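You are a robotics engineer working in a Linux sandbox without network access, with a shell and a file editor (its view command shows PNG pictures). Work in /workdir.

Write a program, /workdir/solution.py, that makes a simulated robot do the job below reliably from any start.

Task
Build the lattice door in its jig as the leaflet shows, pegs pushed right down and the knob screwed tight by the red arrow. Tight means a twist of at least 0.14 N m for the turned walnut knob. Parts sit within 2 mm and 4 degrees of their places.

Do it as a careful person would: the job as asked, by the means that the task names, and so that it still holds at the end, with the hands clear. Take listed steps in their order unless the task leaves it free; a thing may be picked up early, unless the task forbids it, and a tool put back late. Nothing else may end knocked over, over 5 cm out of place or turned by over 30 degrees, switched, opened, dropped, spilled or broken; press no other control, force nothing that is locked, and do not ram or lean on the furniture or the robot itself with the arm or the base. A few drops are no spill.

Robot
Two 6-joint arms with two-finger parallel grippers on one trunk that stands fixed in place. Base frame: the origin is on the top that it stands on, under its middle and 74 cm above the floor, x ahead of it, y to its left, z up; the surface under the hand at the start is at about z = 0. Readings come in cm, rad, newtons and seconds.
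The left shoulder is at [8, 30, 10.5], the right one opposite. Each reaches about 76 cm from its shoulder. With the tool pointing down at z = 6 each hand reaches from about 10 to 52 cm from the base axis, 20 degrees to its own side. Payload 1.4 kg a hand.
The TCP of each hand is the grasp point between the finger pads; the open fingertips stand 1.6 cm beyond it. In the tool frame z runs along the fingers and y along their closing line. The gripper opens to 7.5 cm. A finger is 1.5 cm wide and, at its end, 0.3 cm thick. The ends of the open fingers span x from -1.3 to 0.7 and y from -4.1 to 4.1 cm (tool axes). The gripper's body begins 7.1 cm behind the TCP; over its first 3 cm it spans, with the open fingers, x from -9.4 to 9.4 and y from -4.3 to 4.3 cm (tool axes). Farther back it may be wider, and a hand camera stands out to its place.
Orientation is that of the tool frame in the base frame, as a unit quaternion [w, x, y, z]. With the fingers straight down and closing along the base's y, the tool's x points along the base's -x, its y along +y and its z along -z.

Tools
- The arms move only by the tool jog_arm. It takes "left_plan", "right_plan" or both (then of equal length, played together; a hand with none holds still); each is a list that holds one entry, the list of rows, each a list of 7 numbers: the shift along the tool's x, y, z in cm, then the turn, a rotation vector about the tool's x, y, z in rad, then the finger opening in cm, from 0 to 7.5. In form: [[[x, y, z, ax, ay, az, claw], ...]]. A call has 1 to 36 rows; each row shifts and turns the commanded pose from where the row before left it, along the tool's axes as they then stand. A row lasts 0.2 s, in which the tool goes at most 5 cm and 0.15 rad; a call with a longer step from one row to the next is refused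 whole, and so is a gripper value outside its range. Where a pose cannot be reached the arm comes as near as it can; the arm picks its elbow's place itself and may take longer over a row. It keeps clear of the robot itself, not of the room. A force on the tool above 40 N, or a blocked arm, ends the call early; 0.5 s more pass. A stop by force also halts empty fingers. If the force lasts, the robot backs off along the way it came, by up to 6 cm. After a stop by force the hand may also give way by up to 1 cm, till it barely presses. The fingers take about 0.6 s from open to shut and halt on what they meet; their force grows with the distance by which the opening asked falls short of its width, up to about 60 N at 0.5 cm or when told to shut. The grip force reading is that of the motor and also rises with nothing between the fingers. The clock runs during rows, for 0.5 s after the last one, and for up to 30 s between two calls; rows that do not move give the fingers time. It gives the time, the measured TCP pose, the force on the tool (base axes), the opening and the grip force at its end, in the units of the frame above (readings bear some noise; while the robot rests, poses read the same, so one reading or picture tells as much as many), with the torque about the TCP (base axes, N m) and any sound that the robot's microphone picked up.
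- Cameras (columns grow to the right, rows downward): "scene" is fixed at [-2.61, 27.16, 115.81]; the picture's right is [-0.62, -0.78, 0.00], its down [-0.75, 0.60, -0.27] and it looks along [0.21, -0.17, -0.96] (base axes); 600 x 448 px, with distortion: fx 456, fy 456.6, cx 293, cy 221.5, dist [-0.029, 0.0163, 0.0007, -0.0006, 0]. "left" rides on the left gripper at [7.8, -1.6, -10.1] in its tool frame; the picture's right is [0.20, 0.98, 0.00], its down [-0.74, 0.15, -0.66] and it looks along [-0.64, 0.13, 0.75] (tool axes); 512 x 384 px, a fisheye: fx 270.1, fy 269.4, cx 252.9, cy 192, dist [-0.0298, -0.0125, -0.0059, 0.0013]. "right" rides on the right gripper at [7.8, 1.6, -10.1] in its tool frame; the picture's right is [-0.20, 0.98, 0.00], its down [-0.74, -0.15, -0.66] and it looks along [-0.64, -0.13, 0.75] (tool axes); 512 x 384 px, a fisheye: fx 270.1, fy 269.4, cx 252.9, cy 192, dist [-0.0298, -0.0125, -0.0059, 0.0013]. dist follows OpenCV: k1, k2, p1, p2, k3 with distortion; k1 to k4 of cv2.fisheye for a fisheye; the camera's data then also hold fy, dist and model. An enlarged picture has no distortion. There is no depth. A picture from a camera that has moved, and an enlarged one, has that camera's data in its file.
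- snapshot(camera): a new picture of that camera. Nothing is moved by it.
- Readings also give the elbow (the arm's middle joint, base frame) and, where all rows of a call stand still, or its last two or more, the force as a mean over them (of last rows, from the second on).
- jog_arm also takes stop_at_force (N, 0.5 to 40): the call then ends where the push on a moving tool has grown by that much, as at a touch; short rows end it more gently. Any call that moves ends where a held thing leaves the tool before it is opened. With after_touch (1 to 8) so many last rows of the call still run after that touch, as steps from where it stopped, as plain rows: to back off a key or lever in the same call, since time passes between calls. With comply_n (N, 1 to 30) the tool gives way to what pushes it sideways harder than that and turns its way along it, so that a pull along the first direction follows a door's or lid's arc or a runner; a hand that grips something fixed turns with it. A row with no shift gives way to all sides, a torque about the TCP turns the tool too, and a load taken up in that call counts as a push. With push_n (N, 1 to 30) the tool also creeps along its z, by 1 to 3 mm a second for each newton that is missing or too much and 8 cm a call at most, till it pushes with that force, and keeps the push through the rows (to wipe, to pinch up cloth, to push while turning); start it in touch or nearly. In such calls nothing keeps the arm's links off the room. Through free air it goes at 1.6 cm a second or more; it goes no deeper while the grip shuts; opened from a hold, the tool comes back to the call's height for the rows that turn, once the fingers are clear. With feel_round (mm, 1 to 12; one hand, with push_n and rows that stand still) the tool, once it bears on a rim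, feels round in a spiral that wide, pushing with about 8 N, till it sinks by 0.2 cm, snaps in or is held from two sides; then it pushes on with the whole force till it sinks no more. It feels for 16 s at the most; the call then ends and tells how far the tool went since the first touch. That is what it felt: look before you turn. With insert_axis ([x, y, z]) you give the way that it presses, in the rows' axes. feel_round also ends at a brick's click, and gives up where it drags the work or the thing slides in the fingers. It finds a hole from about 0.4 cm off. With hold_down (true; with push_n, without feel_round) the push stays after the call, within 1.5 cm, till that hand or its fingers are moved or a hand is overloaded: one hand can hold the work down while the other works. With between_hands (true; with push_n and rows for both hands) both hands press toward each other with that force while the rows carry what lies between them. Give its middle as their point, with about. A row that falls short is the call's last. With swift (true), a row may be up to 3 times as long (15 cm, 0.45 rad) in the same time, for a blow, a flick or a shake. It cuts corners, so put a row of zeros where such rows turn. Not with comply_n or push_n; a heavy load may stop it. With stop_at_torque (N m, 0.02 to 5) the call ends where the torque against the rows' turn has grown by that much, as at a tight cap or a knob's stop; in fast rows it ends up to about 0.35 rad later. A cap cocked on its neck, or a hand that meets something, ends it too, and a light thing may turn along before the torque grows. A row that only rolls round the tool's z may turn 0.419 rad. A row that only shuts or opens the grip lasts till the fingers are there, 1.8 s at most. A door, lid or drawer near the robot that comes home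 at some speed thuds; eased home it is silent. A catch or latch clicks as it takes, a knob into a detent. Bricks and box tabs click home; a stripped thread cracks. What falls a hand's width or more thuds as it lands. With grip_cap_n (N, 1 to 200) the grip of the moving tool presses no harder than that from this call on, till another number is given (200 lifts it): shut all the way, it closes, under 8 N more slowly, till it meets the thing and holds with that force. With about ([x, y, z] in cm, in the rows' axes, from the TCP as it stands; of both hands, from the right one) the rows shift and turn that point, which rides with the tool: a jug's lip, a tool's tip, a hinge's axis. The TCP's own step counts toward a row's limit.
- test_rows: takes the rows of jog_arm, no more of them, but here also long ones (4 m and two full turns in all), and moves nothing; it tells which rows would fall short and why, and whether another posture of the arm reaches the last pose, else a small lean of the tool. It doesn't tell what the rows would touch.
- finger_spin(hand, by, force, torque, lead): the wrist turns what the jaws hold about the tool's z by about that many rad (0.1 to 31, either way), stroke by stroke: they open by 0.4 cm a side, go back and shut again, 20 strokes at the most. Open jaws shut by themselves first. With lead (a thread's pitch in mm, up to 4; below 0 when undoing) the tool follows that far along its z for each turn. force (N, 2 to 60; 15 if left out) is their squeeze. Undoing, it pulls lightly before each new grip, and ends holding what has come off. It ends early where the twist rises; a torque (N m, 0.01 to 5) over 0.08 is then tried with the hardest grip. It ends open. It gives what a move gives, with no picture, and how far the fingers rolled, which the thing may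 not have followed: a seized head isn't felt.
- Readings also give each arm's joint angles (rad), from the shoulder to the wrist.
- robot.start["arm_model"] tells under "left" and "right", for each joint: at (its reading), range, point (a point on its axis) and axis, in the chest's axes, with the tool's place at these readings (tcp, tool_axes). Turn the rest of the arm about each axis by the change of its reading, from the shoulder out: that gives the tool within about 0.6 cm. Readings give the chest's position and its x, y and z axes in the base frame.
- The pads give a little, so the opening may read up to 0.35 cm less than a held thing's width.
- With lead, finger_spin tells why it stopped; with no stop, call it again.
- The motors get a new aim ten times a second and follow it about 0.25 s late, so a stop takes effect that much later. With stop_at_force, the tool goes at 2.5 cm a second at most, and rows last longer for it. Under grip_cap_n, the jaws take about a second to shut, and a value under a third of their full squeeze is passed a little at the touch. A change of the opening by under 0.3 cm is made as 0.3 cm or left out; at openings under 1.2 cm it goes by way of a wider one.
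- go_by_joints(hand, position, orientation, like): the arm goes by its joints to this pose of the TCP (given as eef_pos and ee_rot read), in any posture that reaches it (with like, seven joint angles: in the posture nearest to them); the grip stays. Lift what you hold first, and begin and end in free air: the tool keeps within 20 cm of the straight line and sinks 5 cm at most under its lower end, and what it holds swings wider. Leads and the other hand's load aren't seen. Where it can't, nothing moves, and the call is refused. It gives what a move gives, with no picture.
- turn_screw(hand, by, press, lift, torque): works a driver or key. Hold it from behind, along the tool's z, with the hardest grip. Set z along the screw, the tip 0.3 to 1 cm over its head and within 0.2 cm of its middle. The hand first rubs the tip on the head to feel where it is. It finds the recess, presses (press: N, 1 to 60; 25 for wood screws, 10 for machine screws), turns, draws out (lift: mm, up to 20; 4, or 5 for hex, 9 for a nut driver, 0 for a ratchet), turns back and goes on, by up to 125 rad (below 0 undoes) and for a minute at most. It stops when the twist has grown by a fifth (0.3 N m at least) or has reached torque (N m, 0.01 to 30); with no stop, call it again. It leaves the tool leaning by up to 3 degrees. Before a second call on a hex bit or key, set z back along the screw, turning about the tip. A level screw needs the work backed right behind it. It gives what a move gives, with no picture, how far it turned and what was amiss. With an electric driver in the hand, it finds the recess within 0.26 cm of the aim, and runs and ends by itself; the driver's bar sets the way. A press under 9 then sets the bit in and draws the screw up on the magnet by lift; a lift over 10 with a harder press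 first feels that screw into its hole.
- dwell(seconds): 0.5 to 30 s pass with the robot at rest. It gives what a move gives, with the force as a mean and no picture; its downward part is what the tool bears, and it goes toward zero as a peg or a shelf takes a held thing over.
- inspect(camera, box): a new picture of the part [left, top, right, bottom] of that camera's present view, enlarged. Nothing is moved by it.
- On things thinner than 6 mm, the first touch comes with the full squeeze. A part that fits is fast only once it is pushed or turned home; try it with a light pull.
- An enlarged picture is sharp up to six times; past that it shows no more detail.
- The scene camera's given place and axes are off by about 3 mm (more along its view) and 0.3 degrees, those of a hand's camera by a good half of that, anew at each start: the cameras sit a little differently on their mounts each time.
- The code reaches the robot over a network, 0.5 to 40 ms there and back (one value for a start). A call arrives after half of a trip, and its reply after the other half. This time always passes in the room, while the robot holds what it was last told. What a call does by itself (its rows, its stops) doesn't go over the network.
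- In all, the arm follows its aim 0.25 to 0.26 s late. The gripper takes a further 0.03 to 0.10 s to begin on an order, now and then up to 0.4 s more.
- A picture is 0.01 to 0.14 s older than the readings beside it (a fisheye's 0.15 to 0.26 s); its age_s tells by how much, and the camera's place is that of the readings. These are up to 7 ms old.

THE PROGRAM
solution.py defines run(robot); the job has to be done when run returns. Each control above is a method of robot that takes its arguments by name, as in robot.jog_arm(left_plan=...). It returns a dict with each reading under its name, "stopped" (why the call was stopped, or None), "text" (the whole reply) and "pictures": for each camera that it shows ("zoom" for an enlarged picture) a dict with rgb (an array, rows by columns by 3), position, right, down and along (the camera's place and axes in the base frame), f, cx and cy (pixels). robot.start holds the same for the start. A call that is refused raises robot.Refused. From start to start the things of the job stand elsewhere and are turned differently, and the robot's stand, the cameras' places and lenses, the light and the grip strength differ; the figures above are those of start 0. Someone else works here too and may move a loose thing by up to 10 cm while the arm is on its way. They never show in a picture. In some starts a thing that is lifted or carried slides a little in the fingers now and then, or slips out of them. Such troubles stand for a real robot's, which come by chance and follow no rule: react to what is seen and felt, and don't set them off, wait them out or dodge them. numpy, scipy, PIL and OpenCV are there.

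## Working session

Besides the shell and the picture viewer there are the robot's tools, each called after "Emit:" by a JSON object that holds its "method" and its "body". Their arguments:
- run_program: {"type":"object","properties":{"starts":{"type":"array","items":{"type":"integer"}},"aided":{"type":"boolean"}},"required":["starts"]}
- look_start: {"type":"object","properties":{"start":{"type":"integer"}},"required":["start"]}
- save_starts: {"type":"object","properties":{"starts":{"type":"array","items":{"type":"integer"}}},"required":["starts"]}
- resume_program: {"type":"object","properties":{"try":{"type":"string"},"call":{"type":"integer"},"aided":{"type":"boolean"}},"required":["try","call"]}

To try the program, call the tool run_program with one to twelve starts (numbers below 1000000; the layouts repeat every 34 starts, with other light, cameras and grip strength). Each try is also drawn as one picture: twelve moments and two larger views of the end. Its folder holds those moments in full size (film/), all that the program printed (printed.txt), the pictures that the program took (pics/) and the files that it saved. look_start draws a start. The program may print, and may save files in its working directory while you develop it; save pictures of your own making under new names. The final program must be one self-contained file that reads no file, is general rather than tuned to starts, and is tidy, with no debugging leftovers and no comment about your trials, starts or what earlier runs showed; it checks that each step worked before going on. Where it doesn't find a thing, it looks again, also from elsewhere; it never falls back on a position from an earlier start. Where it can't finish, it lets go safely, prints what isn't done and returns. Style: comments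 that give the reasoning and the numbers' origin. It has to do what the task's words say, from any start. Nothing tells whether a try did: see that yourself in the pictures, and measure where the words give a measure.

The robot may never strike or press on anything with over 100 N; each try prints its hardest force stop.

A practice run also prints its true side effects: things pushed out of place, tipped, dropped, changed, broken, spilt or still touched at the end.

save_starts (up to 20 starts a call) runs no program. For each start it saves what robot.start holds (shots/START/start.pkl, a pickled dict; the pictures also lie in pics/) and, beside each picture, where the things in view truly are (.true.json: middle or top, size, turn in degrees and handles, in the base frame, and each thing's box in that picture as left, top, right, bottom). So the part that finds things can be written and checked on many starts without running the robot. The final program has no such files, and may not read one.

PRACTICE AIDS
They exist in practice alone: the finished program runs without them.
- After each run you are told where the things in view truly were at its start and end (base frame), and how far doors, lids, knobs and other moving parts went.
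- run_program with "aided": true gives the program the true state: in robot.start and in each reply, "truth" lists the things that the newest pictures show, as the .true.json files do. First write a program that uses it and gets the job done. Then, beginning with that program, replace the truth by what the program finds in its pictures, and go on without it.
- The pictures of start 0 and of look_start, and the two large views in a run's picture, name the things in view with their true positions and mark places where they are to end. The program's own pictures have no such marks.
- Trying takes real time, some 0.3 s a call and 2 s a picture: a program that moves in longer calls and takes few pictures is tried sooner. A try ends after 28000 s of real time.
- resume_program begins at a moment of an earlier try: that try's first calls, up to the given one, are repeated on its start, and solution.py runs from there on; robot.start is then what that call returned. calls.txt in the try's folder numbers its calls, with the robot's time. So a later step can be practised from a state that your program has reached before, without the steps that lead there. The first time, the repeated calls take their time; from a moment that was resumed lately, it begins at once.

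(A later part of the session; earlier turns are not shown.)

```bash
cd /workdir && wc -l parts/*.py && cat build.py && awk 'length>120{print FILENAME":"FNR": "$0}' parts/*.py | grep -v '#DBG' | wc -l && cat src/ed.py
```

```text
   103 parts/00_head.py
    85 parts/10_shapes.py
   212 parts/15_things.py
   250 parts/20_vision.py
   387 parts/30_arm.py
   216 parts/40_bench.py
   518 parts/50_survey.py
   218 parts/60_handling.py
   216 parts/70_plan.py
   263 parts/80_fitting.py
   111 parts/85_knob.py
   174 parts/90_job.py
  2753 total
import glob,sys,re
src=''.join(open(f).read() for f in sorted(glob.glob('/workdir/parts/*.py')))
args=sys.argv[1:]
if args and args[0]=='final':
    src=''.join(l for l in src.splitlines(True) if '#DBG' not in l)
else:
    src+='\n'+open('/workdir/src/dbg.py').read()
    for a in args: src+='\n'+open(a).read()
open('/workdir/solution.py','w').write(src.rstrip()+'\n')
compile(src,'solution.py','exec')
41
def sub(f,a,b):
    s=open('/workdir/parts/'+f).read();assert s.count(a)==1,(f,a,s.count(a));open('/workdir/parts/'+f,'w').write(s.replace(a,b))
def between(f,a,z,b):
    s=open('/workdir/parts/'+f).read();assert s.count(a)==1,(f,a,s.count(a));i=s.index(a);j=s.index(z,i+1) if z else len(s);open('/workdir/parts/'+f,'w').write(s[:i]+b+s[j:])
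```

```bash
cd /workdir && cat parts/00_head.py parts/10_shapes.py parts/15_things.py
```

```text
"""Build the lattice door in its jig.

The arms' readings are degrees off and the joints of the door have about half a millimetre of play, so the
work is guided by sight: models of the jig and of the parts are fitted to the edges in enlarged pictures.
The jig tells where a hand truly is, the fit of a held part tells how it sits in the fingers, and the hand
is moved till the part stands over its place. Lengths are in cm, angles in rad; a pose is a 4 x 4 matrix.
"""
import collections
import itertools
import math

import cv2
import numpy as np
from scipy.linalg import block_diag
from scipy.spatial import ConvexHull
from scipy.spatial.distance import cdist
from scipy.spatial.transform import Rotation

# ---------------------------------------------------------------------------------------------- geometry

X, Y, Z = np.eye(3)


def unit(v):
    return v / (np.linalg.norm(v, axis=-1, keepdims=True) + 1e-12)


def rot(vector):
    return cv2.Rodrigues(np.asarray(vector, float))[0]


def rotvec(matrix):
    return Rotation.from_matrix(matrix).as_rotvec()


def swung(a, b):
    """The shortest turn from one direction to another."""
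    return rot(unit(np.cross(a, b)) * math.atan2(np.linalg.norm(np.cross(a, b)), a @ b))


def pose(place=(0, 0, 0), axes=None):
    result = np.eye(4)
    result[:3, 3] = place
    if axes is not None:
        result[:3, :3] = axes
    return result


def turned(vector):
    return pose(axes=rot(vector))


def inv(a):
    return pose(-a[:3, :3].T @ a[:3, 3], a[:3, :3].T)


def apply(a, points):
    return np.asarray(points, float) @ a[:3, :3].T + a[:3, 3]


def shifted(a, by):
    return pose(by) @ a


def twist(six):
    """A small motion, given as three shifts and three turns, as a pose."""
    return pose(six[:3], rot(six[3:]))


def untwist(a):
    return np.concatenate([a[:3, 3], rotvec(a[:3, :3])])


def spread(frame, deviations):
    """The covariance of a twist that has these standard deviations in a frame, as seen outside that frame."""
    axes = frame[:3, :3]
    carry = np.block([[axes, np.cross(frame[:3, 3], axes.T).T], [0 * axes, axes]]) * deviations
    return carry @ carry.T


def blend(a, b, share):
    """The pose that lies this share of the straight way from a to b."""
    axes = a[:3, :3] @ rot(share * rotvec(a[:3, :3].T @ b[:3, :3]))
    return pose(a[:3, 3] + share * (b[:3, 3] - a[:3, 3]), axes)


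def gap(a, b):
    """The distance and the angle between two poses."""
    cosine = (np.sum(a[:3, :3] * b[:3, :3]) - 1) / 2
    return float(np.linalg.norm(a[:3, 3] - b[:3, 3])), math.acos(min(1.0, max(-1.0, cosine)))


def line(start, end, step):
    """Poses along the straight way, at most a step (and 0.04 rad for each cm of it) apart."""
    distance, angle = gap(start, end)
    count = max(1, math.ceil(max(distance / step, angle / min(0.13, 0.04 * step + 0.01))))
    return [blend(start, end, (k + 1) / count) for k in range(count)]


def heading(vector):
    return math.atan2(vector[1], vector[0])


# ------------------------------------------------------------------------------------------------ shapes

MAT, BLACK, BLUE, PLY, BEECH, CHERRY, WALNUT, MAPLE, WHITE, BRASS, OTHER = range(11)


class Block:
    """A convex piece of one material: its corners, its faces' planes and its edges."""

    def __init__(self, corners, material):
        hull = ConvexHull(corners)
        self.corners, self.material = hull.points[hull.vertices], material
        self.planes = hull.equations[np.unique(np.round(hull.equations, 5) + 0.0, axis=0, return_index=True)[1]]
        self.edges = []
        for i, (triangle, beside) in enumerate(zip(hull.simplices, hull.neighbors)):
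            for k, j in enumerate(beside):
                one, other = hull.equations[i, :3], hull.equations[j, :3]
                if j > i and one @ other < 0.99999:
                    self.edges.append((*hull.points[np.delete(triangle, k)], one, other))

    def depth(self, points):
        """How far points lie inside (negative outside)."""
        return -(points @ self.planes[:, :3].T + self.planes[:, 3]).max(axis=-1)


def box(xs, ys, zs, material):
    return Block(list(itertools.product(xs, ys, zs)), material)


def lathe(profile, material, at=(0, 0)):
    """A round piece about an upright axis, from (radius, height) pairs."""
    angles = np.arange(24) * math.pi / 12
    return Block([(at[0] + r * math.cos(a), at[1] + r * math.sin(a), z) for r, z in profile for a in angles], material)


def ring(x, y, z, radius):
    angles = np.arange(13) * math.pi / 6
    radius *= 1.025  # the middles of the twelve chords then lie on the circle
    return [(x + radius * math.cos(a), y + radius * math.sin(a), z) for a in angles]


class Shape:
    """A rigid union of blocks, with sample points along the edges that show and along marks on top faces."""

    def __init__(self, blocks, marks=(), spacing=0.3):
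        self.blocks = blocks
        corners = np.vstack([b.corners for b in blocks])
        self.low, self.high = corners.min(axis=0), corners.max(axis=0)
        most = max(len(b.planes) for b in blocks)
        self.planes = np.array([np.resize(b.planes, (most, 4)) for b in blocks])
        lines = [(*edge, b.material) for b in blocks for edge in b.edges]
        lines += [(np.array(a), np.array(b), Z, Z, OTHER) for mark in marks for a, b in zip(mark, mark[1:])]
        rows = []
        for a, b, one, other, material in lines:
            length = np.linalg.norm(b - a)
            count = max(math.ceil(length / spacing), 2 if length > 0.35 else 1)
            for share in (np.arange(count) + 0.5) / count:
                rows.append([*(a + share * (b - a)), *(b - a) / count, *one, *other, material])
        rows = np.array(rows)
        points, one, other = rows[:, :3], rows[:, 6:9], rows[:, 9:12]
        # An edge that lies within the union, or on a face that runs on into the next block, does not show.
        covered = [self.depth(points + 0.01 * (a - 0.5 * b)) > 0 for a, b in ((one, other), (other, one))]
        hollow = self.depth(points + 0.01 * (one + other)) > 0
        mark = rows[:, 12] == OTHER
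        keep = mark | ~(covered[0] | covered[1]) | (hollow & (covered[0] != covered[1]))
        self.rows, self.hollow = rows[keep], (hollow | mark)[keep]
        self.hollow_face = np.where(covered[0][:, None], other, one)[keep]
        self.smooth = (np.sum(one * other, axis=1) > 0.5)[keep] & ~self.hollow

    def depth(self, points):
        return -(points @ self.planes[..., :3].transpose(0, 2, 1) + self.planes[:, None, :, 3]).max(axis=2).min(axis=0)

    def hides(self, eye, points, margin):
        """Which points (in the shape's frame) lie behind the shape, grown by a margin, as seen from eye."""
        rays = points - eye
        with np.errstate(divide="ignore", invalid="ignore"):
            a, b = (self.low - margin - eye) / rays, (self.high + margin - eye) / rays
            hidden = np.maximum(np.minimum(a, b).max(axis=1), 0) < np.minimum(np.maximum(a, b).min(axis=1), 1)
            if hidden.any():
                slope = self.planes[..., :3] @ rays[hidden].T
                cross = (margin - self.planes[..., 3] - self.planes[..., :3] @ eye)[..., None] / slope
                enter, leave = np.where(slope < 0, cross, 0).max(axis=1), np.where(slope >= 0, cross, 1).min(axis=1)
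                hidden[hidden] = (np.maximum(enter, 0) < np.minimum(leave, 1)).any(axis=0)
        return hidden


# ------------------------------------------------------------------------------- the jig and the parts
# All sizes were measured in enlarged pictures of the things themselves.

BOARD = 1.2  # the jig's board, on which the door lies
STOP_X, STOP_Y = 9.935, 12.435  # inner faces of the jig's corner stops
ARROW = [(-10.3, 0, BOARD), (-12.11, 1.21, BOARD), (-12.11, -1.21, BOARD), (-10.3, 0, BOARD)]
CORNERS = list(itertools.product((-1, 1), repeat=2))
STUD = np.array([0, -0.2, 1.2])  # the middle of the knob's stud, which stands a little outward on its stile


def jig_shape():
    blocks = [box((-12.5, 12.5), (-15, 15), (0, BOARD), PLY),
              box((-6.936, 6.936), (-9.44, 9.44), (BOARD, BOARD + 0.39), BLUE)]
    for a, b in CORNERS:
        for xs, ys in (((-3.99, 0.856), (0, 0.856)), ((0, 0.856), (-3.99, 0))):
            blocks.append(box(a * np.add(STOP_X, xs), b * np.add(STOP_Y, ys), (BOARD, BOARD + 0.54), BEECH))
    return Shape(blocks, [ARROW] + [ring(a * 11.41, b * 13.92, BOARD, 0.4) for a, b in CORNERS], spacing=0.53)


def teeth(half_length, notches, width):
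    """The stretches of a part's length that are left between its notches."""
    ends = [-half_length] + [x + side * width / 2 for x in notches for side in (-1, 1)] + [half_length]
    return list(zip(ends[::2], ends[1::2]))


def member_shape(half_length, lap_side, notches, studded=False, d=(2.635, 1.3, 0.8, 0.56, 0.6, 0.43, 1.3, 0.3, 0.4)):
    """A stile (its end laps below, lap_side -1) or a rail (laps above), with blind notches toward +y."""
    lap, half_width, half_height, notch, deep, hole, inset, stud, floor = d
    shoulder, back = half_length - lap, half_width - deep
    width, height = (-half_width, half_width), (-half_height, half_height)
    blocks = [box((-shoulder, shoulder), (-half_width, back), height, CHERRY),
              box((-shoulder, shoulder), (back, half_width), (-half_height, -floor), CHERRY)]
    blocks += [box(xs, (back, half_width), (-floor, half_height), CHERRY) for xs in teeth(shoulder, notches, notch)]
    blocks += [box((end * shoulder, end * half_length), width, (0, lap_side * half_height), CHERRY) for end in (-1, 1)]
    if studded:
        blocks.append(lathe([(stud, half_height), (stud, 1.5), (stud - 0.1, 1.6)], BRASS, STUD))
    top = max(0, lap_side * half_height)
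    return Shape(blocks, [ring(end * (half_length - inset), 0, top, hole) for end in (-1, 1)])


def bar_shape(half_length, notch_side, notches, d=(0.25, 0.6, 0.56, -0.02)):
    """A lattice bar, halved from above (notch_side 1) or from below (-1) where the other bars cross it."""
    half_width, half_height, notch, floor = d
    width = (-half_width, half_width)
    blocks = [box((-half_length, half_length), width, (notch_side * floor, -notch_side * half_height), MAPLE)]
    blocks += [box(xs, width, (notch_side * floor, notch_side * half_height), MAPLE)
               for xs in teeth(half_length, notches, notch)]
    return Shape(blocks)


def brace_shape(d=(3.15, 0.2, 0.6, 0.2)):
    """A corner brace, both ends pointed at a right angle."""
    half_length, half_width, half_height, point = d
    return Shape([Block([(a * (half_length - point * abs(b)), b * half_width, c * half_height)
                         for a, c in CORNERS for b in (-1, 0, 1)], WALNUT)], spacing=0.2)


def peg_shape(d=(0.4, 1.4, 0.1, 0.14)):
    radius, half, ease, rise = d
    return Shape([lathe([(radius - ease, -half), (radius, rise - half), (radius, half - rise), (radius - ease, half)],
                        WALNUT)], spacing=0.15)


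def knob_shape():
    return Shape([lathe([(0.91, -1.25), (0.91, -0.98), (0.7, -0.34)], WALNUT),
                  lathe([(0.7, -0.34), (1.4, 0.2), (1.4, 1.07), (1.28, 1.25)], WALNUT)], spacing=0.2)


def tray_shape(d=(11.16, 13.46, 0.9, -2.6, 10.52, 1.2, 1.92, 1.22, 6.6, 3.59, 6.8, 0.66, 0.58, 0.44)):
    """The parts board with its block for pegs and its low combs."""
    x, y, top, near, far, side, high, comb, long, inner, outer, slot, slit, hole = d
    blocks = [box((-x, x), (-y, y), (0, top), PLY), box((near, far), (-12 - side, -12 + side), (top, high), BEECH)]
    for rows, middle, spans in (((long,), 6, teeth(7.2, (-6, -3, 0, 3, 6), slot)),
                                ((inner, outer), -6.1, teeth(2.8, (-1.6, 1.6), slit))):
        blocks += [box((a * row - 0.5, a * row + 0.5), np.add(middle, ys), (top, comb), BEECH)
                   for row in rows for a in (-1, 1) for ys in spans]
    return Shape(blocks, [ring(at, -12, high, hole) for at in (-1, 2.3, 5.6, 8.9)], spacing=0.53)


JIG, TRAY = jig_shape(), tray_shape()

DOWN = np.diag([-1.0, 1, -1])  # the tool's axes with the fingers straight down
TIP_CORNERS = np.array([(0.7, 0, 1.6), (-0.45, 0, 1.6)])
# The tool's pose in a part's frame, and the width between the pads. A grip that comes askew squares the part up
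# as it shuts, and so turns into another grip (after).
Grip = collections.namedtuple("Grip", "cost tool width after", defaults=(None,))
LEANS = np.arange(-0.8, 0.61, 0.2)  # below 0 the camera goes down; beyond these, it or the palm meets the bench


def fingers_at(lean, x, floor, flip=0):
    """The tool pointing down but for a lean, its lowest tip corner at the floor and its pads' middle over x."""
    axes = rot(flip * math.pi * Z) @ DOWN @ rot(lean * Y)
    corners, pad = TIP_CORNERS @ axes.T, axes @ (0, 0, 1.1)
    return pose((x - pad[0], -pad[1], floor - corners[:, 2].min()), axes)


class Kind:
    """A kind of part: its shape, the poses in which it looks the same (twins), and the ways to hold it, each
    of which stands for its twins too. A long part lies along its x and a round one along its z; +z is up in
    the door."""

    def __init__(self, name, shape, half, turns=1, reversible=False):
        self.name, self.shape, self.half = name, shape, np.array(half)
        self.material, self.round = shape.blocks[0].material, turns > 2
        self.twins = np.array([turned(2 * math.pi * k / turns * Z) @ turned(end * math.pi * X)
                               for k in range(turns) for end in range(1 + reversible)])
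        faces, flips = range(2 if reversible else 4), range(3 - turns)
        # The ways in which it can lie along a heading. On its side, the knob's slim foot sinks by 0.33 rad.
        if self.round:
            rests = [turned(angle * Y) for angle in ((0, math.pi / 2) if reversible else (0, 1.24, -1.24, math.pi))]
        else:
            rests = [turned(flip * math.pi * Z) @ turned(face * math.pi / 2 * X) for flip in flips for face in faces]
        corners = np.vstack([block.corners for block in shape.blocks if block.material != BRASS])
        self.rests = [shifted(rest, -apply(rest, corners)[:, 2].min() * Z) for rest in rests]
        self.grips = sorted(self.round_grips() if self.round else self.long_grips(faces, flips), key=lambda grip: grip.cost)
        self.last_resorts = [] if self.round else list(self.awkward_grips(faces, flips))
        r = self.half.min()
        self.spheres = np.array([(*place, r) for place in itertools.product(
            *(np.linspace(r - h, h - r, math.ceil((h - r) / max(r, 0.4) / 0.7) + 1) for h in self.half))])

    def section(self, face):
        """With this face up: the turn that brings it there, the half width and height, and the height for the
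        fingertips, which stay 0.2 cm above the underside if they can."""
        width, height = self.half[1:][::-1 if face % 2 else 1]
        return turned(face * math.pi / 2 * X), width, height, max(0.2 - height, height - 1.05) if height > 0.3 else 0.03 - height

    def long_grips(self, faces, flips):
        """Across any face, anywhere short of the ends."""
        for face, flip, share, lean in itertools.product(faces, flips, np.linspace(-0.7, 0.7, 13 if self.half[0] > 5 else 7), LEANS):
            turn, width, _, floor = self.section(face)
            # The camera sees only what lies ahead of the fingers, so it is better to have a little more there.
            cost = 3 * abs(lean) + 3 * abs(share + 0.1 * (2 * flip - 1))
            yield Grip(cost, turn @ fingers_at(lean, share * self.half[0], floor, flip), 2 * width)

    def awkward_grips(self, faces, flips):
        """For a part that lies far off or close beside something, and only to bring it elsewhere: a bar by its very
        end, a brace from end to end, or any part with the hand canted about it, one fingertip near the ground."""
        for face, flip, lean in itertools.product(faces, flips, LEANS):
            turn, width, height, floor = self.section(face)
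            if self.half[0] < 3.5:
                for aside in (-0.2, 0, 0.2, 0.4):
                    tool = turned(math.pi / 2 * Z) @ fingers_at(lean, aside, floor)
                    yield Grip(3 + 3 * abs(lean) + abs(aside), turn @ tool, 2 * self.half[0] - 0.1)
            elif self.half[1] < 0.3:
                for x in (0.8 - self.half[0], self.half[0] - 0.8):
                    yield Grip(3 + 3 * abs(lean), turn @ fingers_at(lean, x, floor, flip), 2 * width)
            for share, cant in itertools.product((-0.7, -0.35, 0, 0.35, 0.7), (-0.6, -0.4, -0.2, 0.2, 0.4, 0.6)):
                askew = 2 * width * math.cos(cant) + 0.8 * abs(math.sin(cant))
                tips = max(floor, 0.03 - height + (askew / 2 + 0.9) * abs(math.sin(cant)))
                if tips < height - 0.4:
                    square = fingers_at(lean, share * self.half[0], 0, flip)
                    tool = pose((0, (height - tips) * math.tan(cant) / 2, tips), rot(cant * X)) @ square
                    cost = 3 + 3 * math.hypot(lean, 1.3 * cant) + abs(share)
                    yield Grip(cost, turn @ tool, askew, Grip(cost, turn @ shifted(square, tips * Z), 2 * width))

    def round_grips(self):
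        """By the upper end: from above, and from the side for a part that lies. Taken with a lean of 0.84 rad to
        one side, it stands when the hand leans by 0.73 rad to the other."""
        radius, height = self.half[1:]
        for lean in LEANS[1:]:
            yield Grip(3 * abs(lean), fingers_at(lean, 0, height - (0.9 if radius < 1 else 1.05)), 2 * radius)
        for flip, lean in itertools.product((0, 1), np.arange(-0.84, 0.6, 0.14)):
            tool = fingers_at(lean, 0.55 - height, max(0.03 - radius, -0.8), flip)
            yield Grip(1 + 3 * abs(lean), turned(math.pi / 2 * Y) @ tool, 2 * radius)

    def rest_of(self, where):
        """The rest that has the same side up as this pose."""
        return max(self.rests, key=lambda rest: ((rest @ self.twins)[:, 2, :3] @ where[2, :3]).max())

    def turns_left(self, where):
        """How many quarter turns a pose is from upright."""
        return round(math.acos(np.clip((where @ self.twins)[:, 2, 2].max(), -1, 1)) / (math.pi / 2))


STUDDED = Kind("studded stile", member_shape(12.35, -1, (-5, 0, 5), True), (12.35, 1.3, 0.8))
PLAIN = Kind("plain stile", member_shape(12.35, -1, (-5, 0, 5)), (12.35, 1.3, 0.8))
RAIL = Kind("rail", member_shape(9.85, 1, (-2.5, 2.5)), (9.85, 1.3, 0.8))
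LONG = Kind("long bar", bar_shape(10.3, 1, (-5, 0, 5)), (10.3, 0.25, 0.6), 2)
SHORT = Kind("short bar", bar_shape(7.8, -1, (-2.5, 2.5)), (7.8, 0.25, 0.6), 2)
BRACE = Kind("brace", brace_shape(), (3.15, 0.2, 0.6), 2, True)
PEG = Kind("peg", peg_shape(), (0.4, 0.4, 1.4), 24, True)
KNOB = Kind("knob", knob_shape(), (1.4, 1.4, 1.25), 24)
KINDS = [STUDDED, PLAIN, RAIL, LONG, SHORT, BRACE, PEG, KNOB]


class Slot:
    """A part's place in the jig's frame. Each guide (slot, x, y, axes) names an earlier part that it has to
    meet at that point, along those axes."""

    def __init__(self, kind, x, y, height, yaw=0.0, guides=()):
        self.kind, self.pose, self.guides = kind, pose((x, y, BOARD + height), rot(yaw * math.pi * Z)), guides


def leaflet():
    """The leaflet's steps, each a list of slots whose order is free. The red arrow lies toward -x."""
    stiles = {a: Slot(kind, a * 8.55, 0, 0.8, a / 2) for a, kind in ((-1, STUDDED), (1, PLAIN))}
    rails = {b: Slot(RAIL, 0, b * 11.05, 0.8, (b + 1) / 2, [(stiles[a], a * 8.55, b * 11.05, "xy") for a in stiles])
             for b in (-1, 1)}
    pegs = [Slot(PEG, a * 8.55, b * 11.05, 1.4, 0, [(rails[b], a * 8.55, b * 11.05, "xy")]) for a, b in CORNERS]
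    longs = {a: Slot(LONG, a * 2.5, 0, 1.0, 0.5, [(rails[b], a * 2.5, b * 10, "xy") for b in rails]) for a in (-1, 1)}
    shorts = {b: Slot(SHORT, 0, b * 5, 1.0, 0, [(stiles[a], a * 7.5, b * 5, "xy") for a in stiles]
                      + [(longs[a], a * 2.5, b * 5, "xy") for a in longs]) for b in (0, -1, 1)}
    braces = [Slot(BRACE, a * 5, b * 7.5, 1.0, -a * b / 4,
                   [(longs[a], a * 2.75, b * 9.75, "x"), (rails[b], a * 2.75, b * 9.75, "y"),
                    (stiles[a], a * 7.25, b * 5.25, "x"), (shorts[b], a * 7.25, b * 5.25, "y")]) for a, b in CORNERS]
    knob = Slot(KNOB, STUD[1] - 8.55, 0, 2.85, 0, [(stiles[-1], -8.55, 0, "xy")])
    return [[stiles[-1]], [stiles[1]], list(rails.values()), pegs, list(longs.values()), list(shorts.values()),
            braces, [knob]]


STEPS = leaflet()
```

```bash
cd /workdir && cat parts/20_vision.py parts/40_bench.py
```

```text
# ------------------------------------------------------------------------------------------------ vision

# Materials as log(R/G), log(G/B) with their scatter, and the range of log(G) about that of lit plywood.
# Adding 14 to the 8-bit values undoes the toe of the sRGB curve, so that shade leaves these ratios alone.
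COLOURS = np.array([
    (-0.048, 0.028, 0.030, -1.40, -0.10),  # mat
    (0.040, 0.050, 0.040, -2.50, -0.80),  # black
    (-0.138, -0.057, 0.030, -0.70, 0.40),  # blue
    (0.163, 0.329, 0.040, -0.90, 0.35),  # plywood
    (0.273, 0.426, 0.045, -1.00, 0.30),  # beech
    (0.515, 0.415, 0.055, -1.40, -0.10),  # cherry
    (0.305, 0.230, 0.055, -2.00, -0.50),  # walnut
    (0.110, 0.205, 0.035, -0.60, 0.60),  # maple
    (0.028, 0.056, 0.030, -0.50, 0.80),  # white
    (0.220, 0.850, 0.120, -1.60, 0.50),  # brass
], np.float32)
# Side faces take on the colour of what lies beside them, so each material may partly pass for some others.
KIN = np.eye(OTHER + 1, dtype=np.float32)
KIN[MAPLE, [PLY, BEECH, WHITE]] = 0.35, 0.35, 0.5
KIN[WALNUT, [CHERRY, BLACK]] = 0.45, 0.25
KIN[CHERRY, WALNUT] = 0.3


def chroma(rgb):
    return np.log(rgb + np.float32(14)) @ np.array([[1, 0, 0], [-1, 1, 1], [0, -1, 0]], np.float32)


class Palette:
    """Tells materials apart for one camera, whose cast and gain are taken from the jig's plywood and panel."""

    def __init__(self):
        self.offset, self.gain, self.doubt = np.array([0, 0, math.log(150)], np.float32), 1.0, 2.0

    def learn(self, plywood, panel):
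        plywood, panel = chroma(plywood), chroma(panel)
        span = COLOURS[PLY, :2] - COLOURS[BLUE, :2]
        self.gain = float((plywood - panel)[:2] @ span / (span @ span))
        middle = (plywood + panel)[:2] / 2 - self.gain * (COLOURS[PLY, :2] + COLOURS[BLUE, :2]) / 2
        self.offset, self.doubt = np.array([*middle, plywood[2]], np.float32), 1.0

    def shares(self, rgb):
        """The likelihood of each material, along a new last axis."""
        c = (chroma(rgb) - self.offset)[..., None]
        hue = (c[..., 0, :] / self.gain - COLOURS[:, 0]) ** 2 + (c[..., 1, :] / self.gain - COLOURS[:, 1]) ** 2
        light = np.maximum(np.maximum(COLOURS[:, 3] - c[..., 2, :], c[..., 2, :] - COLOURS[:, 4]), 0)
        misfit = (hue / COLOURS[:, 2] ** 2 + (light / 0.12) ** 2) / self.doubt ** 2
        weight = (1 + misfit / 8) ** -5
        weight = np.concatenate([weight, np.full_like(weight[..., :1], 0.002)], axis=-1)
        return weight / weight.sum(axis=-1, keepdims=True)


def shaded(eye, points, balls):
    """Which points lie behind one of these spheres as seen from an eye."""
    rays, hidden = points - eye, np.zeros(len(points), bool)
    lengths = np.linalg.norm(rays, axis=1)
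    for ball, radius in zip(balls[:, :3] - eye, balls[:, 3]):
        ahead = np.clip(rays @ ball / lengths, 0, lengths)
        hidden |= (ball @ ball + ahead * (ahead - 2 * rays @ ball / lengths) < radius ** 2) & (ahead > 0)
    return hidden


class View:
    """A picture without distortion, the pose of its camera, and the bodies of the robot that block it."""

    def __init__(self, picture, camera, palette, blockers=()):
        self.rgb, self.f = picture["rgb"], picture["f"]
        self.centre = np.array([picture["cx"], picture["cy"]])
        self.camera, self.palette, self.blockers = camera, palette, list(blockers)
        self.size, self.balls = np.array(self.rgb.shape[1::-1]), np.zeros((0, 4))

    def project(self, points):
        local = apply(inv(self.camera), points)
        return self.centre + self.f * local[..., :2] / np.maximum(local[..., 2:], 0.1)

    def inside(self, pixels, border=2):
        return np.all((pixels >= border) & (pixels <= self.size - 1 - border), axis=-1)

    def rays(self, pixels):
        flat = (np.asarray(pixels, float) - self.centre) / self.f
        return unit(flat @ self.camera[:3, :2].T + self.camera[:3, 2])

    def on_level(self, pixels, height):
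        rays = self.rays(pixels)
        return self.camera[:3, 3] + rays * ((height - self.camera[2, 3]) / np.minimum(rays[..., 2:], -0.02))

    def hidden(self, points, bodies=()):
        """Which points are behind one of the bodies, each a (shape, pose, margin), or behind the robot."""
        hidden = shaded(self.camera[:3, 3], points, self.balls)
        for shape, where, margin in itertools.chain(bodies, self.blockers):
            back = inv(where)
            hidden |= shape.hides(apply(back, self.camera[:3, 3]), apply(back, points), margin)
        return hidden

    def colours(self, pixels, blur=0.0):
        image = cv2.GaussianBlur(self.rgb, (0, 0), blur) if blur else self.rgb
        grid = np.ascontiguousarray(pixels, np.float32)
        return cv2.remap(image.astype(np.float32), grid, None, cv2.INTER_LINEAR, borderMode=cv2.BORDER_REPLICATE)


class Trace:
    """The edge samples of some bodies that show in one view, and how they slide across themselves in the
    picture when all the bodies move by a small twist in a given frame."""

    def __init__(self, view, bodies, frame, others):
        eye, found = view.camera[:3, 3], []
        for number, (shape, where) in enumerate(bodies):
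            rows = shape.rows
            sight = unit(apply(inv(where), eye) - rows[:, :3])
            one, other = np.sum(rows[:, 6:9] * sight, axis=1), np.sum(rows[:, 9:12] * sight, axis=1)
            outline = ((one > 0) != (other > 0)) & ~shape.hollow
            # A crease beside a face that is seen almost edge-on merges with the outline next to it.
            crease = np.where(shape.hollow, np.sum(shape.hollow_face * sight, axis=1), np.minimum(one, other)) > 0.08
            shows = outline | (crease & ~shape.smooth)
            rows, axes = rows[shows], where[:3, :3].T
            found.append(np.column_stack([apply(where, rows[:, :3]), rows[:, 3:6] @ axes,
                                          (rows[:, 6:9] + rows[:, 9:12]) @ axes, rows[:, 12], outline[shows],
                                          np.full(len(rows), number), np.flatnonzero(shows)]))
        found = np.vstack(found)
        found = found[view.inside(view.project(found[:, :3]), 3)]
        found = found[~view.hidden(found[:, :3], [(shape, where, -0.01) for shape, where in bodies] + list(others))]
        self.view, self.points, self.pixels = view, found[:, :3], view.project(found[:, :3])
        self.material, self.body, self.row = (found[:, k].astype(int) for k in (9, 11, 12))
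        self.outline = found[:, 10] > 0
        along = (view.project(self.points + 0.01 * found[:, 3:6]) - self.pixels) * 100
        self.length = np.linalg.norm(along, axis=1)
        self.weight = np.minimum(self.length / 4, 1)  # samples less than 4 px apart tell the same thing
        self.along = unit(along)
        across = self.along[:, ::-1] * [1, -1]
        local = apply(inv(view.camera), self.points)
        push = np.column_stack([across, -np.sum(across * local[:, :2], axis=1) / local[:, 2]]) * view.f / local[:, 2:]
        push = push @ view.camera[:3, :3].T
        outward = np.where(np.sum(push * found[:, 6:9], axis=1) < 0, -1.0, 1.0)[:, None]
        self.across, push = across * outward, push * outward @ frame[:3, :3]
        self.slide = np.hstack([push, np.cross(apply(inv(frame), self.points), push)])

    def read(self, stride, reach):
        """Along each sample's normal, from -reach to reach strides: the size of the colour step, and a
        response from 0 to 1 that tells how much the place looks like this edge of this material."""
        steps = np.arange(-reach - 2, reach + 3) * stride
        sideways = self.along * np.clip(self.length / 4, 0.5, 1.5 * stride)[:, None]
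        grid = self.pixels[:, None] + steps[:, None] * self.across[:, None]
        grid = np.vstack([grid - sideways[:, None], grid, grid + sideways[:, None]])
        colour = self.view.colours(grid, 0.5 * stride if stride > 1 else 0).reshape(3, -1, len(steps), 3).mean(axis=0)
        own = (self.view.palette.shares(colour) @ KIN[self.material, :, None])[..., 0]
        within, beyond = own[:, :-4], own[:, 4:]
        self.step = np.linalg.norm(colour[:, 3:-1] - colour[:, 1:-3], axis=2)
        contrast = self.step / (colour[:, 2:-2].mean(axis=2) + 30)
        edge = contrast ** 2 / (contrast ** 2 + 0.12 ** 2)
        crest = self.step / (cv2.dilate(self.step, np.ones((1, 3))) + 1e-6)
        edge *= crest ** 2
        fits = np.where(self.outline[:, None], within * (1 - 0.5 * beyond), 0.8 * np.sqrt(within * beyond))
        fits[self.material == OTHER] = 0.7
        self.response = edge * (0.15 + 0.85 * fits)


class Fit:
    """The result of match: the motion found, its covariance, and how well the edges then agree."""

    def __init__(self, motion, covariance=None, score=0.0, support=0.0, traces=()):
        self.motion, self.covariance, self.score, self.support, self.traces = motion, covariance, score, support, traces
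        self.sound = score > 0.16 + 4 / (support + 1)  # few samples agree by chance more easily


def search(slide, response, weight, mean, covariance, rng):
    """The twist that puts the most samples on edges: a cross-entropy search, then a sweep along each main
    axis, since the few samples that fix a long part along its length count little in the search."""
    count, width = response.shape
    start = np.arange(count) * width
    root = np.linalg.cholesky(covariance)
    slide, weighted = (slide @ root).astype(np.float32), (response * weight[:, None]).astype(np.float32)
    centre = np.linalg.solve(root, mean)

    def merit(tries, table):
        index = np.clip(tries.astype(np.float32) @ slide.T + width / 2, 0, width - 1).astype(np.int32)
        return table.ravel()[index + start].sum(axis=1) - 0.15 * np.sum((tries - centre) ** 2, axis=1)

    best, spread = np.zeros(6), np.eye(6)
    for blur in (1.6, 1.3, 1.0, 0.8):
        table = cv2.GaussianBlur(weighted, (9, 1), blur) * blur
        tries = np.vstack([np.zeros(6), best, best + rng.standard_normal((300, 6)) @ spread.T])
        elite = tries[np.argsort(-merit(tries, table))[:20]]
        best = elite[0]
        spread = np.linalg.cholesky((elite - best).T @ (elite - best) / len(elite) + 1e-4 * np.eye(6))
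    for axis in np.tile(np.linalg.eigh(slide.T @ slide)[1].T[::-1], (2, 1)):
        tries = best + np.linspace(-1, 1, 41)[:, None] ** 3 * 3 * axis
        best = tries[np.argmax(merit(tries, table))]
    return root @ best


def polish(traces, reach, mean, covariance, start):
    """Robust least squares on the nearest edge crests, found to a fraction of a pixel. Blur makes dark things
    look slimmer and bright ones stouter, so a seventh unknown lets the whole outline swell."""
    slide, step, response, weight, outline = (np.concatenate([getattr(t, name) for t in traces])
                                              for name in ("slide", "step", "response", "weight", "outline"))
    left, here, right = step[:, :-2], step[:, 1:-1], step[:, 2:]
    crests = np.arange(1 - reach, reach) + 0.5 * (left - right) / np.minimum(left - 2 * here + right, -1e-6)
    strength = np.where((here >= left) & (here > right), response[:, 1:-1], 0)
    slide, mean, found = np.column_stack([slide, outline]), np.append(mean, 0), np.append(start, 0)
    prior, each = block_diag(np.linalg.inv(covariance), 1 / 0.3 ** 2), np.arange(len(slide))
    for width in (1.5, 1.2, 0.9, 0.7, 0.6, 0.6):
        pull = strength * np.exp(-0.5 * ((crests - (slide @ found)[:, None]) / width) ** 2)
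        nearest = pull.argmax(axis=1)
        # A good crest is true to 0.4 px; twice that allows for errors that do not average out along an edge.
        trust = weight * pull[each, nearest] / 0.8 ** 2
        information = slide.T @ (trust[:, None] * slide) + prior
        found = np.linalg.solve(information, slide.T @ (trust * crests[each, nearest]) + prior @ mean)
    agreed = (strength * np.exp(-0.5 * (crests - (slide @ found)[:, None]) ** 2)).max(axis=1)
    for trace, share in zip(traces, np.split(agreed, np.cumsum([len(t.weight) for t in traces])[:-1])):
        trace.agreed = share
    for trace, b in zip(traces, np.split(crests[each, nearest] - slide @ found, np.cumsum([len(t.weight) for t in traces])[:-1])): trace.miss, trace.swell = b, found[6]  #DBG
    return found[:6], np.linalg.inv(information)[:6, :6], float(agreed @ weight), float(weight.sum())


def match(views, bodies, frame, doubt, others=()):
    """Find the common motion of the bodies, each a (shape, pose), that lays their edges on those in the
    views. doubt holds the standard deviations (or the covariance) of that motion's twist in the given frame."""
    prior = np.diag(np.square(doubt)) if np.ndim(doubt) == 1 else doubt
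    rng, total, window, result = np.random.default_rng(0), np.eye(4), prior, Fit(np.eye(4))
    settled = 0
    for _ in range(7):
        motion = frame @ total @ inv(frame)
        moved = [(shape, motion @ where) for shape, where in bodies]
        traces = [t for t in (Trace(view, moved, frame @ total, others) for view in views) if len(t.weight)]
        if sum(len(t.weight) for t in traces) < 6:
            return Fit(np.eye(4))
        slide = np.vstack([t.slide for t in traces])
        scatter = np.percentile(np.sqrt(np.sum(slide @ window * slide, axis=1)), 85)
        stride, mean = max(1.0, scatter / 5), -untwist(total)
        reach = 4 if settled else int(np.clip(3 * scatter / stride + 2, 5, 15))
        for trace in traces:
            trace.read(stride, reach)
        six = np.zeros(6)
        if not settled:
            six = search(slide / stride, np.vstack([t.response for t in traces]),
                         np.concatenate([t.weight for t in traces]), mean if window is prior else six, window, rng)
        if stride > 1:
            # What is left to search is about a stride across the edges, and no more than before along them.
            left = np.linalg.inv(slide.T @ slide / len(slide) / (0.9 * stride) ** 2 + np.linalg.inv(window))
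            total, window = total @ twist(six), (left + left.T) / 2
            continue
        six, covariance, agreed, weight = polish(traces, reach, mean, prior, six)
        total = total @ twist(six)
        result = Fit(frame @ total @ inv(frame), covariance, agreed / weight, weight, traces)
        settled += 1
        if np.abs(slide @ six).max() < 1.0 or settled > 2:
            break
        window = 0.01 * window if scatter > 0.5 else window
    return result


# --------------------------------------------------------------------------------------------- the bench

# The bench's top about the jig, which is screwed to its middle. Walls stand behind its far and left edges.
BENCH_X, BENCH_Y = (-37, 39), (-59, 59)


class Thing:
    """A part that has been seen, and the evidence with which it was made out."""

    def __init__(self, kind, where, evidence=0.0):
        self.kind, self.pose, self.evidence = kind, where, evidence

    @property
    def place(self):
        return self.pose[:3, 3]

    def boxes(self):
        stud = [(self.pose @ pose(STUD), (0.3, 0.3, 0.4))] if self.kind is STUDDED else []
        return [(self.pose, self.kind.half)] + stud


def block_boxes(shape, where):
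    return [(where @ pose((b.corners.max(axis=0) + b.corners.min(axis=0)) / 2), np.ptp(b.corners, axis=0) / 2)
            for b in shape.blocks]


def distance_between(spheres, others):
    return (cdist(spheres[:, :3], others[:, :3]) - spheres[:, 3:] - others[:, 3]).min()


class Room:
    """Boxes, each a (pose, half sizes), and spheres that an arm has to keep off."""

    def __init__(self, boxes, spheres=np.zeros((0, 4))):
        self.back = np.array([inv(where)[:3] for where, _ in boxes], np.float32)
        self.halves, self.spheres = np.array([half for _, half in boxes], np.float32)[..., None], spheres

    def clearance(self, spheres):
        local = np.abs(self.back[..., :3] @ spheres[:, :3].T.astype(np.float32) + self.back[..., 3:]) - self.halves
        distance = np.sqrt(np.sum(np.maximum(local, 0) ** 2, axis=1)) + np.minimum(local.max(axis=1), 0)
        least = (distance - spheres[:, 3]).min()
        if len(self.spheres):
            least = min(least, distance_between(self.spheres, spheres))
        return float(least)

    def heights(self, points):
        """The height of the boxes' tops over these points, each box taken as if it were level."""
        heights = np.zeros(len(points))
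        for back, half in zip(self.back, self.halves[..., 0]):
            middle, up = -back[:, :3].T @ back[:, 3], np.abs(back[:, 2])
            near = np.flatnonzero(np.abs(points[:, :2] - middle[:2]).max(axis=1) < np.linalg.norm(half))
            local = (points[near, :2] - middle[:2]) @ back[:, :2].T
            near = near[np.all((np.abs(local) <= half) | (up > 0.7), axis=1)]
            heights[near] = np.maximum(heights[near], middle[2] + up @ half)
        return heights


def framing(arm, tool, points):
    """What it costs to have these points low in the picture, where the fingers are, or beyond its rim."""
    local = apply(inv(tool @ arm.mount), points)
    flat = local[:, :2] / local[:, 2:]
    return 0.6 * flat[:, 1].mean() + 3 * np.maximum(np.abs(flat - (0, -0.8)) - (0.85, 0.6), 0).max()


class Bench:
    """What is known to stand where, and the ways of the arms among it."""

    def __init__(self, robot):
        self.robot, self.arms = robot, [Arm(robot, "right"), Arm(robot, "left")]
        self.jig = self.tray = self.leaflet = None
        self.loose, self.placed = [], {}
        self.hints, self.surveys = [], 0  # places that need another look, and how often all was looked over
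        self.misses = []  # the place and the tool's pose wherever taking or putting down has failed
        self.setbacks = 0  # troubles since the last part went in
        self.rng = np.random.default_rng(0)

    def other(self, arm):
        return self.arms[arm is self.arms[0]]

    def fixtures(self, combs=True):
        """The boxes of all that a loose part may rest on."""
        boxes = [(pose(-5 * Z), (300, 300, 5))]
        if self.jig is not None:
            boxes += block_boxes(JIG, self.jig)
        if self.tray is not None:
            boxes += block_boxes(TRAY, self.tray)[:None if combs else 2]
        return boxes + [b for thing in self.placed.values() for b in thing.boxes()]

    def bodies(self, margin):
        """What is fixed or built in, as it blocks a view."""
        shapes = [(JIG, self.jig)] + [(thing.kind.shape, thing.pose) for thing in self.placed.values()]
        return [(shape, where, margin) for shape, where in shapes + [(TRAY, self.tray)] if where is not None]

    def parts(self):
        """All the parts, as they block a view."""
        return [(thing.kind.shape, thing.pose, 0.1) for thing in (*self.loose, *self.placed.values())]

    def failures(self, place, within):
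        """The poses in which a hand has failed near a place."""
        return [tool for at, tool in self.misses if np.linalg.norm(at - place) < within]

    def room(self, arm, without=None, parked=False):
        """All that this arm has to keep off, but for one thing; the other arm as it stands, or once parked."""
        boxes = self.fixtures() + [b for thing in self.loose if thing is not without for b in thing.boxes()]
        feet = [a.foot * [1, 1, 0] for a in self.arms]
        for foot in feet:
            boxes += [(pose(foot), (4.4, 4.4, 16)), (pose(foot), (4, 10.5, 0.7))]
        pole = pose(np.mean(feet, axis=0) - [8, 1, 0])  # it stands between the arms on a round foot and slants back
        boxes += [(pole, (5.3, 5.3, 5)), (shifted(pole, -1.5 * X), (5, 4.5, 60))]
        if self.jig is None:
            boxes += [(pose(100 * X), (50, 300, 35)), (pose(89 * Y), (300, 50, 300))]  # keep near the middle
        else:
            boxes += [(self.jig @ pose((BENCH_X[1] + 52) * X), (50, 300, 300)),
                      (self.jig @ pose((BENCH_Y[1] + 51.5) * Y), (300, 50, 300))]
            # Till the leaflet is found, it may be anywhere behind the jig.
            boxes.append(self.leaflet or (self.jig @ pose((37, 5, 0)), (20, 40, 35)))
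        other = self.other(arm)
        return Room(boxes, other.spheres(self.home(other) if parked else other.q) + [0, 0, 0, 0.5])

    def route(self, arm, end, room):
        """Postures from here to the end between which the way is free: straight, lifted or drawn in, or else
        along two trees of random postures that are grown from both ends till they meet."""
        start = inverse(arm.base, arm.aim)
        needed = min(1.2, *(room.clearance(arm.spheres(q)) - 0.3 for q in (start, end)))

        def free(a, b):
            count = math.ceil(np.abs(b - a) @ [45, 45, 35, 20, 20, 12] / 2.5) + 1
            return all(room.clearance(arm.spheres(q)) > needed for q in np.linspace(a, b, count))

        def candidates():
            yield from [[]] + [[lifted((start + end) / 2, by)] for by in (0.1, 0.25)]
            yield from ([lifted(start, by), lifted(end, by)] for by in (0.12, 0.3))
            yield from ([folded(start)], [folded(end)], [folded(start), folded(end)])
            yield [lifted(start, 0.2), folded(start), folded(end), lifted(end, 0.2)]
            trees = [[start]], [[end]]
            for _ in range(250):
                via = self.rng.dirichlet((1, 1, 1)) @ [start, end, folded(start)]
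                via += self.rng.normal(0, [0.4, 0.25, 0.25, 0.2, 0.2, 0.5])
                ways = [min(tree, key=lambda way: np.abs(way[-1] - via).sum()) for tree in trees]
                joined = [slack(via) > 0.1 and free(via, way[-1]) for way in ways]
                if all(joined):
                    log("  RRT", arm.name, _, len(ways[0]), len(ways[1]))  #DBG
                    yield ways[0][1:] + [via] + ways[1][:0:-1]
                else:
                    for tree, way in itertools.compress(zip(trees, ways), joined):
                        tree.append(way + [via])

        ways = ([start, *way, end] for way in candidates())
        for postures in itertools.islice((way for way in ways if all(map(free, way, way[1:]))), 16):
            objection = arm.objection(postures, arm.opening)
            if not objection:
                return postures
            log("  OBJECTION", len(postures), objection[:150])  #DBG
            if "no clear posture" in objection:
                arm.refusals += [end] * ("body" in objection)
                break
        raise Trouble(f"there is no free way for the {arm.name} arm")

    def travel(self, arm, goal, opening=None):
        """Take the tool through free air to a true pose, with the other arm out of the way."""
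        self.park(self.other(arm))
        arm.swing(self.route(arm, inverse(arm.base, arm.aim_for(goal)), self.room(arm)), opening)

    def home(self, arm):
        """Folded, and turned outward if the jig lies on this arm's side, where there is room for that."""
        outward = self.jig is not None and arm.side * self.jig[1, 3] > 0
        return FOLDED + outward * arm.side * 0.8 * np.eye(6)[0]

    def park(self, arm):
        if np.abs(arm.q - self.home(arm)).max() > 0.1:
            arm.swing(self.route(arm, self.home(arm), self.room(arm)))

    def vantages(self, arm, points, distance, side=Z):
        """Poses of the tool, with their postures, in which the camera has some points about that far off.
        Views from near the given side that have all points clear of the hand and the arm come first."""
        found, points = [], np.reshape(points, (-1, 3))
        for yaw, lean, cant, row in itertools.product(np.arange(12) * math.pi / 6, np.arange(-0.4, 0.81, 0.2),
                                                      (-0.5, -0.25, 0, 0.25, 0.5), (-0.65, -0.35)):
            sight = arm.mount[:3, :3] @ unit(np.array([0, row, 1]))
            axes = rot(yaw * Z) @ DOWN @ rot(-lean * Y) @ rot(cant * X)
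            tool = pose(points.mean(axis=0) - axes @ (arm.mount[:3, 3] + distance * sight), axes)
            q = arm.reach(tool, 0.1) if tool[2, 3] > 7 else None
            if q is not None:
                cost = 2 * math.acos(min(1.0, -side @ axes @ sight)) + 0.12 * np.abs(q - arm.q).sum() + framing(arm, tool, points)
                if np.linalg.norm(points - arm.foot, axis=1).min() < 25:
                    cost += 4 * shaded(apply(tool, arm.mount[:3, 3]), points, arm.trunk(q)).mean()
                found.append((cost, tool, q))
        return [entry[1:] for entry in sorted(found, key=lambda entry: entry[0])]

    def go_to_one(self, arm, choices, shun=None):
        """Go to the first of these vantages that is free: with the other arm parked, or else clear of the spheres
        through which it is going to move."""
        if shun is None:
            self.park(self.other(arm))
        room = self.room(arm)
        for tool, q in choices:
            spheres = arm.spheres(q)
            if room.clearance(spheres) > 2 and (shun is None or distance_between(spheres, shun) > 3.5):
                try:
                    postures = self.route(arm, inverse(arm.base, arm.aim_for(tool)), room)
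                except Trouble:
                    continue
                arm.swing(postures)
                return True
        return False

    def view(self, arm, points=None):
        """A picture in which the arms count as blocking."""
        view, other = arm.look(points), self.other(arm)
        balls = other.spheres(other.q, loaded=False)
        view.balls = np.vstack([balls[balls[:, 3] > 1.5] + [0, 0, 0, 0.5], other.trunk(other.q), arm.trunk(arm.q)])
        view.blockers += other.bodies()
        keep_view(arm, view)  #DBG
        return view
```

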